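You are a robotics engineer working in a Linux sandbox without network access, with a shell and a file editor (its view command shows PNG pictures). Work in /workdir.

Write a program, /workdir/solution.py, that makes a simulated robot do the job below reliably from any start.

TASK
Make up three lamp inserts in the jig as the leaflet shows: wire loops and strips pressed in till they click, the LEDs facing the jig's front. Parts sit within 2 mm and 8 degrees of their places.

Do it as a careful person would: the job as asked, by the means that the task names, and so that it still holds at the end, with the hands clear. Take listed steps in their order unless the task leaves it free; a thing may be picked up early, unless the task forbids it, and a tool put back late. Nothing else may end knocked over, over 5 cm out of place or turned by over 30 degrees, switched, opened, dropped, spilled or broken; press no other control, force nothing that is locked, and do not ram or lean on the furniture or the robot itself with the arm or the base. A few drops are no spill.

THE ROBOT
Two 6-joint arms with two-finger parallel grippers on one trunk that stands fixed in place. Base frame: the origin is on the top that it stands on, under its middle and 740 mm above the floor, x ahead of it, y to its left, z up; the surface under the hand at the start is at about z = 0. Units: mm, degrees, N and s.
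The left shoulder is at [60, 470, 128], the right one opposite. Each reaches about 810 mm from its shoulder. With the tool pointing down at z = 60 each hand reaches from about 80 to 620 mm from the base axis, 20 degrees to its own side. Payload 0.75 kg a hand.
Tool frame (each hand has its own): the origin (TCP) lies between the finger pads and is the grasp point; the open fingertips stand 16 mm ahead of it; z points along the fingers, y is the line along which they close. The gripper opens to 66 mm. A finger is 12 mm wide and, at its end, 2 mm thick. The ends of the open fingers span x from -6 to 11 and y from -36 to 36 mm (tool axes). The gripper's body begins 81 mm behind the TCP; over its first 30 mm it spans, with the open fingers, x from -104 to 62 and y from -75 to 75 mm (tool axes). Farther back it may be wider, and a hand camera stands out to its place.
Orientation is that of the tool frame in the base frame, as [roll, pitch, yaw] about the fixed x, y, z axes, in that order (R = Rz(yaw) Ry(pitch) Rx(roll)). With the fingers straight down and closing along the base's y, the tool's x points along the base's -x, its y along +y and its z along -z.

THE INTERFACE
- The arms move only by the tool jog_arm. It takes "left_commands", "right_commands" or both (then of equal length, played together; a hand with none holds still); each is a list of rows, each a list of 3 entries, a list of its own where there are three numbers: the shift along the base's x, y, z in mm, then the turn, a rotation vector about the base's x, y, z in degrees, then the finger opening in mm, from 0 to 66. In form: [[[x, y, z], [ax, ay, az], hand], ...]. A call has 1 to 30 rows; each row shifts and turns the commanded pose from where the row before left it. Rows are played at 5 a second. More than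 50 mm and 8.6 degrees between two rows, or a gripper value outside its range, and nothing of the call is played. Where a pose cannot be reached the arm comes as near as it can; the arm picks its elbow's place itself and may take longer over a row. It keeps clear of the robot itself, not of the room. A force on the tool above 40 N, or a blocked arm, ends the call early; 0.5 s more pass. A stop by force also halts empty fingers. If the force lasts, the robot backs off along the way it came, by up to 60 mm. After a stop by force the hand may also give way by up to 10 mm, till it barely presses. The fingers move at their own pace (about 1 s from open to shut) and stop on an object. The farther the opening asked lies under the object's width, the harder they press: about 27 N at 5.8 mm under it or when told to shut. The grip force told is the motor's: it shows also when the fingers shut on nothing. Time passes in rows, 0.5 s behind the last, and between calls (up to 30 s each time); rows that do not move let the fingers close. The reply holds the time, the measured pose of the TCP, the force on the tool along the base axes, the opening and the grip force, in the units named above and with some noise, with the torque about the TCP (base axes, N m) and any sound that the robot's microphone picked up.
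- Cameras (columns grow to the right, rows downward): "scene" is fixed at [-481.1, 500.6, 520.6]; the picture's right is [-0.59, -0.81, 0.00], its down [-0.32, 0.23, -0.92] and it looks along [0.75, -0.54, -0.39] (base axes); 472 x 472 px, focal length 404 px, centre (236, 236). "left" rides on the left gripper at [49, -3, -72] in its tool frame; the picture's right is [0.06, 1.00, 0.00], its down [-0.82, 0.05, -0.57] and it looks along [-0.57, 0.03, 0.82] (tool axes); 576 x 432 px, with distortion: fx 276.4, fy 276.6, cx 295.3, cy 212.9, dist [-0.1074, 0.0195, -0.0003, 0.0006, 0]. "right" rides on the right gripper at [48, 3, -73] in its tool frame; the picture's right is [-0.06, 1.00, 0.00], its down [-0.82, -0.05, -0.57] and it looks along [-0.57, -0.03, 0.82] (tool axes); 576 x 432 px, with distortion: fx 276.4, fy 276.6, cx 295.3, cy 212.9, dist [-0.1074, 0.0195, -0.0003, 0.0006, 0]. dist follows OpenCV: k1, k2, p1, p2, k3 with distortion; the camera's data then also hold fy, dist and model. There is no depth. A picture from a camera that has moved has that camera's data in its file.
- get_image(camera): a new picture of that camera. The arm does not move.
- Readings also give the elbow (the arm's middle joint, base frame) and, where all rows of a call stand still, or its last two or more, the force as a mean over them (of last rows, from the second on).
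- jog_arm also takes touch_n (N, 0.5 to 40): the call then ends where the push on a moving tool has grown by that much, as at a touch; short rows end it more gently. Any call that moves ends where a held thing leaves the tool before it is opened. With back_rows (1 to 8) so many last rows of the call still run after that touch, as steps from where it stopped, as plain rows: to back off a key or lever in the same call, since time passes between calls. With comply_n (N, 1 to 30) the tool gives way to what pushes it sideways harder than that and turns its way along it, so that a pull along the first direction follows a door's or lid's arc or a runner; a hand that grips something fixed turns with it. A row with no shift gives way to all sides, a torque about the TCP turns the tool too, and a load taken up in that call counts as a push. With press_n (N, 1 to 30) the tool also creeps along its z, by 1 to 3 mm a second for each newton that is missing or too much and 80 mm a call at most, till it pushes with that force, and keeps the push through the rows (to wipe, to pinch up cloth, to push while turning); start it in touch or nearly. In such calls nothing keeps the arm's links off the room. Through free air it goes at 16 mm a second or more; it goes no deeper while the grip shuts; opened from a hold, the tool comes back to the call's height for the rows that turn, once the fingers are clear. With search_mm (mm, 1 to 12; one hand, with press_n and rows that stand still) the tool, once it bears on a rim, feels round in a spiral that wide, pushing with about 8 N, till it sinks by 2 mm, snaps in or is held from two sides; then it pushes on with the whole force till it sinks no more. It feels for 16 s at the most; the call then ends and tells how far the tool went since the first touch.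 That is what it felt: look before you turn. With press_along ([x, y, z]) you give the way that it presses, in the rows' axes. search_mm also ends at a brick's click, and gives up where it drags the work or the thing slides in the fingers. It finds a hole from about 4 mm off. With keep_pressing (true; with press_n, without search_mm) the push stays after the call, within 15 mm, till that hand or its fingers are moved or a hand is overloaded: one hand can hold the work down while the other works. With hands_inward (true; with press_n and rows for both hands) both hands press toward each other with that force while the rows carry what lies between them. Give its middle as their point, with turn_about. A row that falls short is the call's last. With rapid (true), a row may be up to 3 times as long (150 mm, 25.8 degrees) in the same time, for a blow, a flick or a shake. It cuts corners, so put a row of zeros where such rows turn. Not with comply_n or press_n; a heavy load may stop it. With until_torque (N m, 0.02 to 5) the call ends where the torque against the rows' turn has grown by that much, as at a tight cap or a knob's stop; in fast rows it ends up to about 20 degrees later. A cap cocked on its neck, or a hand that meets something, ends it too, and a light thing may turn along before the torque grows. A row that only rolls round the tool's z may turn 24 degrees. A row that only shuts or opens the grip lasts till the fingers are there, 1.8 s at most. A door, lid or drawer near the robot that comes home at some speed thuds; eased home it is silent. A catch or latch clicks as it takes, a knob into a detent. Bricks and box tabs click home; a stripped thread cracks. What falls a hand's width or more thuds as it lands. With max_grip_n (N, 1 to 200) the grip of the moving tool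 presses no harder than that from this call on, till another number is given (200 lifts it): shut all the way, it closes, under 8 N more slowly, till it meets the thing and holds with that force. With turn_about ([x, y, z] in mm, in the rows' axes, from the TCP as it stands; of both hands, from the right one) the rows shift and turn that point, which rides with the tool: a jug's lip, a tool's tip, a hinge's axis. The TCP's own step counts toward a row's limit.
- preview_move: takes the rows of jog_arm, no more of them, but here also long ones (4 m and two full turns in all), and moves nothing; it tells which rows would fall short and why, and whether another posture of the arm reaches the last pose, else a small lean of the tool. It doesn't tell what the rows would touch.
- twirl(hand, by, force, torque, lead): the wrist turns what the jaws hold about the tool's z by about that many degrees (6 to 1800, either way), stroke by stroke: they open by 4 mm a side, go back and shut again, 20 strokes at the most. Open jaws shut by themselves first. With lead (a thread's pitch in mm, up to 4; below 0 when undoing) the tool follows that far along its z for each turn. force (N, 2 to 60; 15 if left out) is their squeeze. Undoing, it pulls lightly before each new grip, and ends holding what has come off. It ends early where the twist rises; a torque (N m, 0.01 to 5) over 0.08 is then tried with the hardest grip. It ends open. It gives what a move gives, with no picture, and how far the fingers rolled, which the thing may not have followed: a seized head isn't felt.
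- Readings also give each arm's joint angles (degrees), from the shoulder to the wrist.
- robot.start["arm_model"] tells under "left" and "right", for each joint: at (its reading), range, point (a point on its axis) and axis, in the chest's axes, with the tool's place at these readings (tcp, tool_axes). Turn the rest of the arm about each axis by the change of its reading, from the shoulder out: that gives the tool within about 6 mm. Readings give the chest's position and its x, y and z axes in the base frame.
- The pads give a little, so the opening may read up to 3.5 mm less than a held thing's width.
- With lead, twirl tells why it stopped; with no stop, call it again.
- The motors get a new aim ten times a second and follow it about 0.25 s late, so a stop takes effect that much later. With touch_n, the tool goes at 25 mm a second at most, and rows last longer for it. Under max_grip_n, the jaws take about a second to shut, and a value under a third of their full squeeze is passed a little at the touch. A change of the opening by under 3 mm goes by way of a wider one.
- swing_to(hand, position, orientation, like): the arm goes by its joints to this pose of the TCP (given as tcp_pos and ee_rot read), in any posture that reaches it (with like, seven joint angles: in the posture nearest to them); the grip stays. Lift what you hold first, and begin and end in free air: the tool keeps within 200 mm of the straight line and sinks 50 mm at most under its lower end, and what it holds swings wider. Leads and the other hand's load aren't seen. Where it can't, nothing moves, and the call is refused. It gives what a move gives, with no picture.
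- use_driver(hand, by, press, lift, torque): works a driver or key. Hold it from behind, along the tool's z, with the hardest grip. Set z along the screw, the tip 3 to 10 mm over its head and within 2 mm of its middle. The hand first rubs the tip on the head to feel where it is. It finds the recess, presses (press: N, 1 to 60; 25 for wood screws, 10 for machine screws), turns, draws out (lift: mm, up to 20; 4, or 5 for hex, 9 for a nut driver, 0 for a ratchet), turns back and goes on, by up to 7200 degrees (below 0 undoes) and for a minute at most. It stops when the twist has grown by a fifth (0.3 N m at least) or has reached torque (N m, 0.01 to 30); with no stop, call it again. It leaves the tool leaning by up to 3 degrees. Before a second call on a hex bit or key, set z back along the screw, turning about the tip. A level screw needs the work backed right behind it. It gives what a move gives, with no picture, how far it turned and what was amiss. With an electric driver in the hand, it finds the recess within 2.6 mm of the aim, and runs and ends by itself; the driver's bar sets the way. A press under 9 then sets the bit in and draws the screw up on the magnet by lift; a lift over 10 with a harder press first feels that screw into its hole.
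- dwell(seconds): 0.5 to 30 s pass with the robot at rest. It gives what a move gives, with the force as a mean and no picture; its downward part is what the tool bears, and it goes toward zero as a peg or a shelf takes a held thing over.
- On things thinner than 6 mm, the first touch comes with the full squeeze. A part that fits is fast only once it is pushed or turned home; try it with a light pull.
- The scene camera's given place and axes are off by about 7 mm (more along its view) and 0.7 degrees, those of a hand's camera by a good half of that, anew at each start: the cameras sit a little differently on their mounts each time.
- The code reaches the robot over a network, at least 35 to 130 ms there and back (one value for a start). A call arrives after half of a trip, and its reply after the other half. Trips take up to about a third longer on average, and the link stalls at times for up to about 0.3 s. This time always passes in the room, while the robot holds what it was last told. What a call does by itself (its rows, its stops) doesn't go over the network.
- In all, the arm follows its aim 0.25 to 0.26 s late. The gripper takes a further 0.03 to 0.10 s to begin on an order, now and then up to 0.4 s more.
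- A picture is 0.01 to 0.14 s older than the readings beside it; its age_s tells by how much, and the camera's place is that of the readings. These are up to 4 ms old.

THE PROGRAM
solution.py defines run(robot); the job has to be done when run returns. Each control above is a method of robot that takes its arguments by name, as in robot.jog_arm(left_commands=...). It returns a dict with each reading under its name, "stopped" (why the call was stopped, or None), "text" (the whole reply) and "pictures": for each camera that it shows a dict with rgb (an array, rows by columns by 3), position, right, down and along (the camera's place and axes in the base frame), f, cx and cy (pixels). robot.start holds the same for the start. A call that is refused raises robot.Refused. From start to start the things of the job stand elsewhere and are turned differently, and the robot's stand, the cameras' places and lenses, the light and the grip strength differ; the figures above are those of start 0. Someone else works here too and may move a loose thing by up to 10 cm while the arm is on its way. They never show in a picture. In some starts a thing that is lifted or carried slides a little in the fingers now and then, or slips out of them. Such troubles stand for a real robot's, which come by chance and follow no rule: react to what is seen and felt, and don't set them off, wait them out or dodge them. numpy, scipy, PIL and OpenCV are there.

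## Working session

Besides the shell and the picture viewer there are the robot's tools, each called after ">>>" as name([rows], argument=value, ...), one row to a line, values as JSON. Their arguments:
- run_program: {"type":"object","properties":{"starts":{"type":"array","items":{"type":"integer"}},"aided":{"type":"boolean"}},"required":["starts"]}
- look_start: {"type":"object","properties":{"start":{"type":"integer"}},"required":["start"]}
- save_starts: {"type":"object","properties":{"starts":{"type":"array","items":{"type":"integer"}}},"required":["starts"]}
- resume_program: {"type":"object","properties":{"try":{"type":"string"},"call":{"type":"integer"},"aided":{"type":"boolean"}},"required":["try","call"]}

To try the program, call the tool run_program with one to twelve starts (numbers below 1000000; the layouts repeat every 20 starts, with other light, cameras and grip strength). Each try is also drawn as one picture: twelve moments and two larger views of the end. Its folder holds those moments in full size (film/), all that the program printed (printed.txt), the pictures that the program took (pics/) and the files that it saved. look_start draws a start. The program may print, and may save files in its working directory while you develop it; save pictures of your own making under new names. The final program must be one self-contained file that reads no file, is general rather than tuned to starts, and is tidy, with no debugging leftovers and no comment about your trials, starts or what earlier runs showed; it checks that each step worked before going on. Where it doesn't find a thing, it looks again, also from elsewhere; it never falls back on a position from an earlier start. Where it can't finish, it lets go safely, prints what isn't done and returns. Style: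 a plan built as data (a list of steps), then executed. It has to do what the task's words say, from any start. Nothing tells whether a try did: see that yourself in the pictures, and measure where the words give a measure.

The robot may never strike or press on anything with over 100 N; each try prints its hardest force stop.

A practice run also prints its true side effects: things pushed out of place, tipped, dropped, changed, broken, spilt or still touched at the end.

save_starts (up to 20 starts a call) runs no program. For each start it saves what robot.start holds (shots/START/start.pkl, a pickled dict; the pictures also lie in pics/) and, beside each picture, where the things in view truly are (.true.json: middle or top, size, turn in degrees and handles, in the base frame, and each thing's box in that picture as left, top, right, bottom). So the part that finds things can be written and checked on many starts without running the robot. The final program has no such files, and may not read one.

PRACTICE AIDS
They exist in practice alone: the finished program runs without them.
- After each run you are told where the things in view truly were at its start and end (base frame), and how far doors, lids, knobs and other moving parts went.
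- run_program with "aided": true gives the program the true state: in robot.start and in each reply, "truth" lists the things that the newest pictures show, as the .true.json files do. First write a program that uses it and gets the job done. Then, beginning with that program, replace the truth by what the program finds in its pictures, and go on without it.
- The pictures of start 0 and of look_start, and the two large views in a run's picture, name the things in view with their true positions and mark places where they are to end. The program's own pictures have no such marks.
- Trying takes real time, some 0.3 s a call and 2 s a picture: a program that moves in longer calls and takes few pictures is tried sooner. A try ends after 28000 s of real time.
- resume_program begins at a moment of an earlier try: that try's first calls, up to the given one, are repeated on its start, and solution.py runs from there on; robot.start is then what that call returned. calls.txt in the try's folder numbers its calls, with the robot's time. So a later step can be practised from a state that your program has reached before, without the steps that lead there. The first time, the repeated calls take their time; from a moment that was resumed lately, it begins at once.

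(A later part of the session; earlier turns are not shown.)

```bash
cd /workdir; ls; wc -l src/*; cat src/k_work.py
```

```text
__pycache__
dev
pics
runs
shots
solution.py
src
start0
survey.py
view
    61 src/a_math.py
    69 src/b_shapes_core.py
   111 src/b_shapes_parts.py
   243 src/c_vision.py
    57 src/d_kinematics.py
   154 src/e_room.py
    72 src/f_belief.py
   269 src/g_arm.py
   203 src/h_things.py
   399 src/i_bench.py
   171 src/j_grasps.py
   518 src/k_work.py
  2327 total


# ---------------------------------------------------------------- taking a part and putting it in

GRASPING, HOVERING = np.array([(0.8, 0.8, 1.0, 1.5, 1.5, 1.2), (0.6, 0.6, 1.4, 1.5, 1.5, 1.2)])
SEARCH = [(0, 0), (0, 0), (0, 0), (0, 0.9), (0.9, 0), (0, -0.9), (-0.9, 0)]


def glance(bench, arm, part, grasp, cues):
    """Looks at a flat part's face, since the grasp shows only its edge."""
    tools = [part.at @ flat(0, 0, 0, yaw) @ backed(grasp.coming, STANDOFF + 10) for yaw in (40, -40, 28, -28)]
    tools.sort(key=lambda tool: tool[:3, 2] @ part.at[:3, 0] > 0)
    gaps = bench.room(arm).clearance(inverse(arm.side, np.array(tools)))
    if gaps.max() > 8 and bench.reach(arm, tools[np.argmax(gaps > 8)]):
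        bench.look(arm, *cues)


def sight(bench, arm, part, cues):
    """Measures a part that is about to be taken. One that has left its spot or its rack is taken for lost."""
    if not bench.look(arm, *cues)[-1]:
        if part.parent is None or part.stands_in(LOOP_RACK, STRIP_RACK) and len(part.misses) > 2:
            bench.forget(part)
        raise Trouble(f"the {part.kind.name} isn't seen where it was")


def grip(bench, way):
    """Shuts a hand on a part."""
    arm, part, grasp = way.arm, way.part, way.grasp
    if np.isinf(way.cost):
        raise Cramped(f"no hand can take the {part.kind.name} there")
    arm.opening, arm.grasp = grasp.opening, grasp
    part.misses += (grasp,)
    cues = [part.parent, part] if isinstance(part.parent, Thing) else [part]
    passed = part is bench.held(bench.other(arm))
    if not passed:
        bench.make_room(arm, backed(part.at @ grasp.coming, STANDOFF), part.at @ grasp.coming)
    if passed or part.kind is STRIP:
        glance(bench, arm, part, grasp, cues)
    bench.travel(arm, backed(part.at @ grasp.coming, STANDOFF))
    for distance in (16, 0):
        sight(bench, arm, part, cues)
        arm.settle(backed(part.at @ grasp.coming, distance), TIP, GRASPING * (2.5 if distance else 1), 6)
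    for _ in range(2 * (grasp in BY_LEGS.grasps)):
        arm.push(arm.steps_for(np.r_[-2 * Z, 0, 0, 0], TIP, GRASPING), -3 * Z, TIP)
        DEBUG(1, "touch", apply(inv(part.at) @ arm.at, TIP), arm.reply[arm.side + "_ft_force"])
    before = inv(arm.at) @ part.at
    arm.set_opening(0)
    DEBUG(1, "shut", arm.width, arm.reply[arm.side + "_finger_force"], twist_of(before @ grasp.coming))
    if not grasp.holds(arm.width):
        bench.belief.loosen(part.index, SEATED * 2)
        arm.set_opening(grasp.opening)
        raise Trouble(f"the fingers didn't get hold of the {part.kind.name}")
    part.misses, part.traced, part.ground = part.misses[:-1], False, ()
    off = twist_of(pose(-TIP) @ before @ grasp.coming @ pose(TIP)) * (1, 0, 1, 0, 1, 0)
    arm.pinch.put(pose(TIP), PINCHED, arm)
    askew = np.r_[np.zeros(5), grasp.skew / 2]
    part.put(nudge(off) @ pose(-TIP) @ inv(grasp.tool) @ nudge(-askew), 0.7 * askew, arm.pinch)


def pick_up(bench, way):
    grip(bench, way)
    way.arm.glide(pose(Z * HANDLING[way.part.kind].lift) @ way.arm.at, 0.2)


def held_well(arm, part):
    """A loop isn't put in by its legs, and a strip only by the left hand, held low down and from the side."""
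    pinch = inv(part.at) @ arm.pinch.at
    if part.kind is STRIP:
        return arm.side == "left" and pinch[2, 3] < 90 and 0 < -pinch[2, 2] < 0.7 < pinch[1, 2]
    return arm.grasp not in BY_LEGS.grasps


def regrasp(bench, arm, goal):
    """Passes a part from hand to hand until it is held well for its goal. Gives the arm that holds it then."""
    part = bench.held(arm)
    for _ in range(0 if held_well(arm, part) else 1 + (part.kind is STRIP and arm.side == "left")):
        way = choose_meeting(bench, arm, goal)
        DEBUG(1, "meeting", way.cost, way.arm.side, way.goal[:3, 3], yaw_of(way.goal), (inv(part.at) @ arm.pinch.at)[:3, 2:].T.ravel())
        bench.travel(arm, way.goal @ inv(part.at) @ arm.at)
        bench.look(arm, *bench.all(JIG), part)
        grip(bench, way)
        bench.belief.loosen(part.index, np.multiply((0, 2, 6, 2, 0, 0), part.kind is STRIP))
        arm.set_opening(arm.grasp.opening)
        arm.glide(backed(arm.at, STANDOFF), 0.2)
        arm = way.arm
    return arm


class Insertion:
    """Brings the part that an arm holds into a seat of a holder."""

    def __init__(self, bench, arm, holder, seat, handling=None):
        self.bench, self.arm, self.part, self.holder, self.seat = bench, arm, bench.held(arm), holder, seat
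        self.handling, self.watcher, self.earlier = handling or HANDLING[self.part.kind], None, len(bench.sounds)

    @property
    def point(self):
        return (inv(self.arm.at) @ self.part.at)[:3, 3]

    @property
    def clicked(self):
        """A click that follows a pop may be another part's, so it counts only with this part at its seat."""
        sounds = self.bench.sounds[self.earlier:]
        return sum(sounds) > 0 or sounds[-1:] == [1] and abs(self.left()[2]) < 3.5

    def seated(self, height=0.0, aside=(0, 0)):
        """The tool's pose with the part that far from its seat."""
        return self.holder.at @ pose((*aside, height)) @ self.seat @ inv(self.part.at) @ self.arm.at

    def over(self, height, aside=(0, 0)):
        """The tool's pose, that high over the mouth, from which the shoulder alone lowers the part into it."""
        entered = inverse(self.arm.side, self.seated(self.handling.mouth - 1, aside))
        return forward(self.arm.side, entered + self.arm.shoulder_turn(entered, self.point, height + 1))

    def outlook(self):
        """The tool's pose for a first look at the holder: off to the side, where the hand and its load don't hide it."""
        tool, target = self.over(18), self.holder.at[:3, 3] + 8 * Z
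        camera, sight = (tool @ self.arm.camera.local)[:3, 3], tool[:3, :3] @ turn(Y * -4) @ Z
        shift = target - camera - sight * (target[2] - camera[2]) / sight[2]
        tools = np.array([pose(shift * min(1, most / norm(shift))) @ tool for most in (0, 25, 40, 60)])
        roomy = self.bench.room(self.arm, []).clearance(inverse(self.arm.side, tools)) > 10
        return tools[np.flatnonzero(roomy).max(initial=0)]

    def left(self):
        return self.arm.error(self.seated(), self.point)

    def look(self, slid, *landmarks):
        """Measures the part and its holder. Tells whether both were seen, and the part's place over the seat is well known."""
        bench = self.bench
        if not self.arm.grasp.holds(self.arm.width):
            raise Trouble(f"the {self.part.kind.name} has slipped")
        bench.belief.loosen(self.arm.pinch.index, SLID * slid)
        part_seen, *_, holder_seen = bench.look(self.arm, self.part, *landmarks, self.holder)
        if self.watcher:
            holder_seen |= bench.look(self.watcher, *landmarks, self.holder)[-1]
            part_seen |= (bench.match_thing if part_seen else bench.measure)(bench.photo, self.part)
        doubt = np.sqrt(np.diag(bench.belief.expect(self.holder, self.part)[1]))
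        DEBUG(1, "doubt", part_seen, holder_seen, doubt, "pinch", bench.belief.mean[self.arm.pinch.index])
        return part_seen and holder_seen and doubt[:2].max() < 1.3

    def post_watcher(self, bearing):
        """Brings the other hand's camera to where it sees the part and its seat."""
        other, place = self.bench.other(self.arm), self.holder.at @ self.seat @ pose(Z * (self.handling.mouth + 8))
        other.opening = WIDE
        postures = [self.arm.joints, *inverse(self.arm.side, np.array([self.outlook(), self.over(14), self.seated()]))]
        tool = self.bench.vantage(other, place, 30, bearing, (130, 160, 195, 235, 280), postures)
        if tool is not None and self.bench.reach(other, tool):
            self.watcher = other

    def approach(self, bearing):
        """Brings the part over its holder, watched by the other hand from that bearing, if any."""
        bench = self.bench
        if bearing is not None:
            self.post_watcher(bearing)
        if not self.watcher:
            bench.make_room(self.arm, self.outlook(), self.seated())
        bench.travel(self.arm, self.outlook())
        bench.belief.loosen(self.holder.index, SEATED * 0.5 * self.handling.clicks)
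        if not self.look(1, *bench.all(JIG)):
            bench.distrust(2)
            if not self.look(1, *bench.all(JIG)) and self.part.kind is STRIP and not self.part.traced:
                raise Trouble("the strip isn't seen well in the hand")
        self.arm.glide(self.over(12), 0.3)

    def hover(self, aside):
        """Brings the part just over the mouth, until a look calls for little change. Tells whether it is sure to be there."""
        self.arm.settle(self.over(3.5, aside), self.point, HOVERING * 2, 4)
        for _ in range(3):
            sure = self.look(0.4)
            off = self.arm.error(self.over(3, aside), self.point)
            self.arm.settle(self.over(3, aside), self.point, HOVERING)
            if norm(off[:2]) < 2.2 and norm(off[3:]) < 4:
                return sure
        return False

    def lower(self):
        """Lowers the part to where it is in the funnel or through it."""
        arm, handling = self.arm, self.handling
        for _ in range(4):
            steps = arm.shoulder_turn(arm.joints, self.point, self.left()[2] + handling.throat - 2)
            arm.advance(steps, False)
            if -self.left()[2] < handling.mouth + 1.2:
                return
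            DEBUG(1, "lower", self.left())
            arm.note_droop(np.sign(steps), 0.4)

    def ease(self):
        self.arm.push(np.zeros(6), -Z * 2, self.point)
        DEBUG(1, "eased", self.left(), self.clicked, self.arm.reply[self.arm.side + "_ft_force"])

    def press(self, extra=0):
        """Pushes the part down, harder while it sticks, till it sits firmly; then eases off. Tells whether it is home."""
        arm, handling, force, before, clicked = self.arm, self.handling, 0, np.inf, False
        for _ in range(24):
            left = self.left()
            height = -left[2]
            DEBUG(1, "press", force, left, self.clicked, arm.reply[arm.side + "_ft_force"])
            stuck, before = before - height < 0.6, height
            if force and stuck and (clicked if handling.clicks else height < 1.5):
                self.ease()
                if self.clicked or not handling.clicks:
                    return True
            clicked = self.clicked
            force = max(force, 3) if clicked else force + 3 * stuck
            limit = 6 if height > handling.throat - 0.5 else handling.push + extra
            if force > limit or height < -4 or norm(left[:2]) > 4 or norm(left[3:]) > 8:
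                break
            sinking = 1 if stuck or clicked else np.clip(height + 0.5, 1, 3)
            aside = left[:2] * max(0, 1 - 0.8 / (norm(left[:2]) + 1e-9))
            arm.push(arm.steps_for(np.r_[0.7 * aside, -sinking, 0.7 * left[3:]], self.point, HOVERING), -Z * force, self.point)
        self.ease()
        return self.clicked

    def drive(self):
        """Presses again and again while the part is seen to be in its holder, which would come along if it were lifted.

        Tells whether it is in the holder.
        """
        for extra in (0, 3, 6):
            if self.press(extra * self.handling.clicks):
                break
            self.bench.belief.loosen(self.arm.depends[:6], ASTRAY / 2)
            self.look(1)
            left = self.left()
            if -left[2] > self.handling.throat - 0.5 or norm(left[:2]) > 2.5 or norm(left[3:]) > 10:
                return False
        return True

    def release(self):
        """Opens the fingers, and shuts them again if the part pops out. Tells whether it has stayed in."""
        was_clicked = self.clicked
        self.arm.set_opening(self.arm.grasp.width + 7)
        if self.clicked or not was_clicked:
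            return True
        self.arm.set_opening(0)
        self.look(3)
        return False

    def finish(self):
        """Presses the part home and lets go of it. Tells whether it has stayed in its holder."""
        for _ in range(3):
            if not self.drive():
                break
            if self.release():
                self.leave()
                return True
        return False

    def leave(self):
        self.part.put(self.seat, SEATED, self.holder)
        self.arm.glide(backed(self.arm.at, STANDOFF), 0.2)

    def run(self):
        """Tries until the part is in its holder, each time a little differently."""
        bearings = {0: None, 2: 55, 5: 10} if self.part.kind is CAP else {0: 25, 2: 45, 4: 10, 6: 35}
        for attempt, aside in enumerate(SEARCH):
            if attempt in bearings and not self.clicked:
                self.approach(bearings[attempt])
            ready = self.clicked or self.hover(aside) or attempt > 2
            if ready and not self.clicked:
                self.lower()
            if ready and self.finish():
                return
            self.lift()
        raise Trouble(f"the {self.part.kind.name} doesn't go in")

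    def lift(self):
        if not self.clicked:
            self.arm.glide(pose(Z * (self.left()[2] + self.handling.mouth + 10)) @ self.arm.at, 0.2)

    def check(self):
        """Looks whether the cap sits right, and counts whether the parts in it are all clicked in.

        If a click is missing after a pop, the other parts are in doubt until they have been pressed again.
        """
        bench, part = self.bench, self.part
        cap, clicked = part if part.kind is CAP else self.holder, self.clicked
        bench.belief.loosen(cap.index, SEATED * self.handling.clicks)
        cap.home = sits_right(bench, cap, filter(None, (self.arm, self.watcher)))
        DEBUG(1, "seated", clicked, cap.home, twist_of(cap.local))
        if self.handling.clicks:
            mates, popped = bench.inside(cap), -1 in bench.sounds[self.earlier:]
            elsewhere = [each for each in bench.all(LOOP, STRIP) if each.home and each not in mates]
            complete = sum(bench.sounds) >= len(mates + elsewhere)
            for each in mates:
                each.home = complete or (clicked or each.was_home if each is part else each.home and not popped)
                each.was_home |= each.home
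        for each in (cap, part):
            if not each.home:
                raise Trouble(f"the {each.kind.name} doesn't sit right")


def sits_right(bench, cap, arms):
    """Looks whether a cap sits in its ring; from elsewhere too, if the cameras of these arms don't show it."""
    seen = any([bench.look(arm, cap.parent, cap)[-1] for arm in arms])
    for arm, bearing in itertools.product(bench.arms.values(), (30, 100)):
        tool = None if seen else bench.vantage(arm, cap.at, 55, bearing, (160, 195, 235))
        if tool is not None and bench.reach(arm, tool):
            seen = bench.look(arm, *bench.all(JIG), cap.parent, cap)[-1]
    off = twist_of(cap.local)
    return seen and norm(off[:3]) < 2.2 and norm(off[3:]) < 6


def set_down(bench, arm, spot):
    """Leaves the held part on the table in a pose, and looks where it has come to stand."""
    part = bench.held(arm)
    place = Frame(bench.belief, pose(spot[:3, 3]), np.zeros(6))
    insertion = Insertion(bench, arm, place, inv(place.at) @ spot, HANDLING[CAP])
    bench.travel(arm, insertion.seated(35))
    bench.look(arm, part)
    arm.settle(insertion.seated(7), insertion.point, HOVERING * 3, 4)
    insertion.press()
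    spot = flat(*part.at[:2, 3], 0, yaw_of(part.at))
    insertion.release()
    insertion.leave()
    part.put(spot, np.array(STANDING) * (0.1, 0.1, 1, 1, 1, 0.5))
    sight(bench, arm, part, [part])


def put_back(bench, arm):
    """Frees a hand: a part from a rack goes back into it, and a cap, or a part that won't, onto a free spot."""
    part = bench.held(arm)
    part.misses += (arm.grasp,)
    if part.kind in STOWING:
        with contextlib.suppress(Trouble):
            rack, handling = STOWING[part.kind]
            rack = bench.all(rack)[0]
            return Insertion(bench, regrasp(bench, arm, rack.at @ part.slot), rack, part.slot, handling).run()
    for arm in [arm for arm in bench.loaded() if bench.held(arm) is part]:
        set_down(bench, arm, choose_spot(bench, arm))


def find_again(bench, kind):
    """Looks for a part that has gone missing, first round the place where it was last seen."""
    known, places = len(bench.all(kind)), bench.lost[kind]
    place = (places[-1] if places else bench.all(JIG)[0].at)[:3, 3] * [1, 1, 0]
    for photo in bench.outlooks(place):
        if kind is CAP:
            bench.find_caps([photo], fallen=True)
        elif not bench.find_in_rack(photo, kind) and kind is LOOP:
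            bench.find_lying_loop(photo, place)
        if len(bench.all(kind)) > known:
            del places[-1:]
            return


def next_caps(bench):
    """The caps from which to choose. One that has fallen onto the jig comes first, and an overturned one is set upright."""
    jig = inv(bench.all(JIG)[0].at)
    caps = [cap for cap in bench.loose(CAP) if (np.abs((jig @ cap.at)[:2, 3]) < (62, 150)).all()] or bench.loose(CAP)
    if caps and all(cap.at[2, 2] < 0.5 for cap in caps):
        way = choose(bench, caps[:1], [caps[0].at], handling=BY_RIM)
        DEBUG(1, "turning over", way.cost, way.arm.side, caps[0].at[:3, 2], way.grasp.tool[:3, 2], (caps[0].at @ way.grasp.tool)[:3, 2])
        pick_up(bench, way)
        put_back(bench, way.arm)
    return caps


def regain(bench, arm):
    """Lifts a held strip, which may have slid far through the fingers, and has the other hand's camera find it again."""
    strip, other = bench.held(arm), bench.other(arm)
    strip.traced, other.opening, before = True, WIDE, (strip.nominal, strip.index)
    arm.glide(pose(Z * 60) @ arm.at, 0.2)
    for bearing in (25, 55, 150):
        pinched = strip.at @ pose(Z * (inv(strip.at) @ arm.pinch.at)[2, 3])
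        tool = bench.vantage(other, pinched @ pose(-Z * 60), 15, bearing, (240, 290, 350, 420))
        if tool is not None and bench.reach(other, tool):
            bench.look(other, *bench.all(JIG))
            score, at = trace(bench.photo, pinched @ about(0, np.arange(-70, 70, 0.8)), 24, 300)[0]
            DEBUG(1, "regain", arm.width, score, twist_of(inv(strip.at) @ at))
            strip.put(inv(arm.pinch.at) @ at, (0.5, 3, 6, 1, 0.5, 0.5), arm.pinch)
            if score > 0.24 and bench.measure(bench.photo, strip):
                return
            strip.nominal, strip.index = before


def recover(bench):
    """After a trouble, takes stock of what the hands hold and draws them back from what they may touch."""
    bench.distrust(1.5)
    for arm in bench.arms.values():
        with contextlib.suppress(Trouble):
            arm.steady()
        part = bench.held(arm)
        if part and part.kind is STRIP and not arm.grasp.empty(arm.width):
            with contextlib.suppress(Trouble):
                regain(bench, arm)
        if part and not arm.grasp.holds(arm.width):
            bench.forget(part)
            part = None
        if bench.room(arm).clearance(arm.joints)[0] < 8:
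            with contextlib.suppress(Trouble):
                arm.glide(pose(Z * 25) @ arm.at if part else backed(arm.at, STANDOFF), 0.2)


def free_hands(bench, kinds):
    for arm in bench.loaded():
        try:
            if bench.held(arm).kind in kinds:
                put_back(bench, arm)
        except Trouble as trouble:
            print(f"putting back: {trouble}")
            DEBUG(1, "TROUBLE", trouble)
            recover(bench)


# ---------------------------------------------------------------- the plan

class Survey:
    name, tries = "find the jig, the racks and the leaflet", 2

    def ready(self, bench):
        return True

    def done(self, bench):
        return bench.surveyed

    def do(self, bench):
        bench.survey()


class Fit:
    """A part goes into a ring, if it is a cap, or else into a seat of the cap in that ring."""
    tries = 8

    def __init__(self, name, kind, ring, seat):
        self.name, self.kind, self.ring, self.seat = f"{name} in the {('right', 'middle', 'left')[ring]} ring", kind, ring, seat

    def holder(self, bench):
        ring = bench.all(RING)[self.ring]
        return ring if self.kind is CAP else next((cap for cap in bench.all(CAP) if cap.parent is ring and cap.home), None)

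    def occupant(self, bench):
        return next((part for part in bench.inside(self.holder(bench)) if np.allclose(part.nominal, self.seat)), None)

    def ready(self, bench):
        return bench.surveyed and self.holder(bench) is not None

    def done(self, bench):
        return self.ready(bench) and getattr(self.occupant(bench), "home", False)

    def fetch(self, bench):
        """Picks up a part for this step, if it can by a grasp that also puts it in. Gives the arm that holds it.

        A lost cap may lie in the way and is looked for at once; other lost parts only when their rack is empty.
        """
        goal, occupant = self.holder(bench).at @ self.seat, self.occupant(bench)
        if not occupant and (len(bench.all(CAP)) < 3 if self.kind is CAP else not bench.loose(self.kind)):
            find_again(bench, self.kind)
        parts = [occupant] if occupant else next_caps(bench) if self.kind is CAP else bench.loose(self.kind)
        if not parts:
            raise Missing(f"no {self.kind.name} is found")
        lying = self.kind is LOOP and parts[0].parent is None
        way = choose(bench, parts[:1], [parts[0].at], handling=BY_LEGS) if lying else choose(bench, parts, [goal])
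        if self.kind is CAP and way.cost > 12 and (stopover := choose_stopover(bench, parts, goal)).cost + 5 < way.cost:
            DEBUG(1, "stopover", stopover.cost, stopover.arm.side, stopover.part.at[:3, 3], stopover.goal[:3, 3], twist_of(stopover.grasp.coming))
            pick_up(bench, stopover)
            set_down(bench, stopover.arm, stopover.goal)
            way = choose(bench, [stopover.part], [goal])
        DEBUG(1, "chosen", self.kind.name, way.cost, way.arm.side, way.part.at[:3, 3], way.grasp.width, way.grasp.cost)
        pick_up(bench, way)
        return way.arm

    def do(self, bench):
        holder, occupant = self.holder(bench), self.occupant(bench)
        free_hands(bench, [kind for kind in HANDLING if occupant or kind is not self.kind])
        if occupant and HANDLING[self.kind].clicks:
            way = choose(bench, [occupant], [holder.at @ self.seat])
            grip(bench, way)
            insertion = Insertion(bench, way.arm, holder, self.seat)
            if not insertion.finish():
                insertion.lift()
                insertion.run()
        else:
            holding = [arm for arm in bench.loaded() if bench.held(arm).kind is self.kind]
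            arm = regrasp(bench, holding[0] if holding else self.fetch(bench), holder.at @ self.seat)
            insertion = Insertion(bench, arm, holder, self.seat)
            insertion.run()
        insertion.check()


PLAN = ([Survey()]
        + [Fit("cap", CAP, ring, np.eye(4)) for ring in (0, 2, 1)]
        + [Fit(name, LOOP, ring, pose((x, 0, 3.8))) for ring in (2, 1, 0)
           for name, x in (("back loop", -POST_X), ("front loop", POST_X))]
        + [Fit("strip", STRIP, ring, pose((0, 0, 12.7))) for ring in (0, 1, 2)])


def execute(bench, plan):
    """Always works on the first step that isn't done, so a step that has come undone is done again.

    A cap or strip that is still in the hand after every second trouble is put back, to be taken afresh.
    """
    tries = {step: step.tries for step in plan}
    while step := next((step for step in plan if tries[step] and step.ready(bench) and not step.done(bench)), None):
        DEBUG(1, "==", plan.index(step), step.name, bench)
        tries[step] -= 1
        try:
            step.do(bench)
            bench.daring = 0
        except Trouble as trouble:
            print(f"{step.name}: {trouble}")
            DEBUG(1, "TROUBLE", trouble)
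            tries[step] = max(tries[step] - 2 * isinstance(trouble, Missing), 0)
            bench.daring = min(bench.daring + 3 * isinstance(trouble, Cramped), 6)
            recover(bench)
            if tries[step] % 2 == 0:
                free_hands(bench, (CAP, STRIP))
    free_hands(bench, HANDLING)


def run(robot):
    bench = Bench(robot)
    execute(bench, PLAN)
    for arm in bench.arms.values():
        with contextlib.suppress(Trouble):
            bench.park(arm)
    undone = [step.name for step in PLAN if not step.done(bench)]
    print("Not done: " + "; ".join(undone) if undone else "All three inserts are made up.")
```

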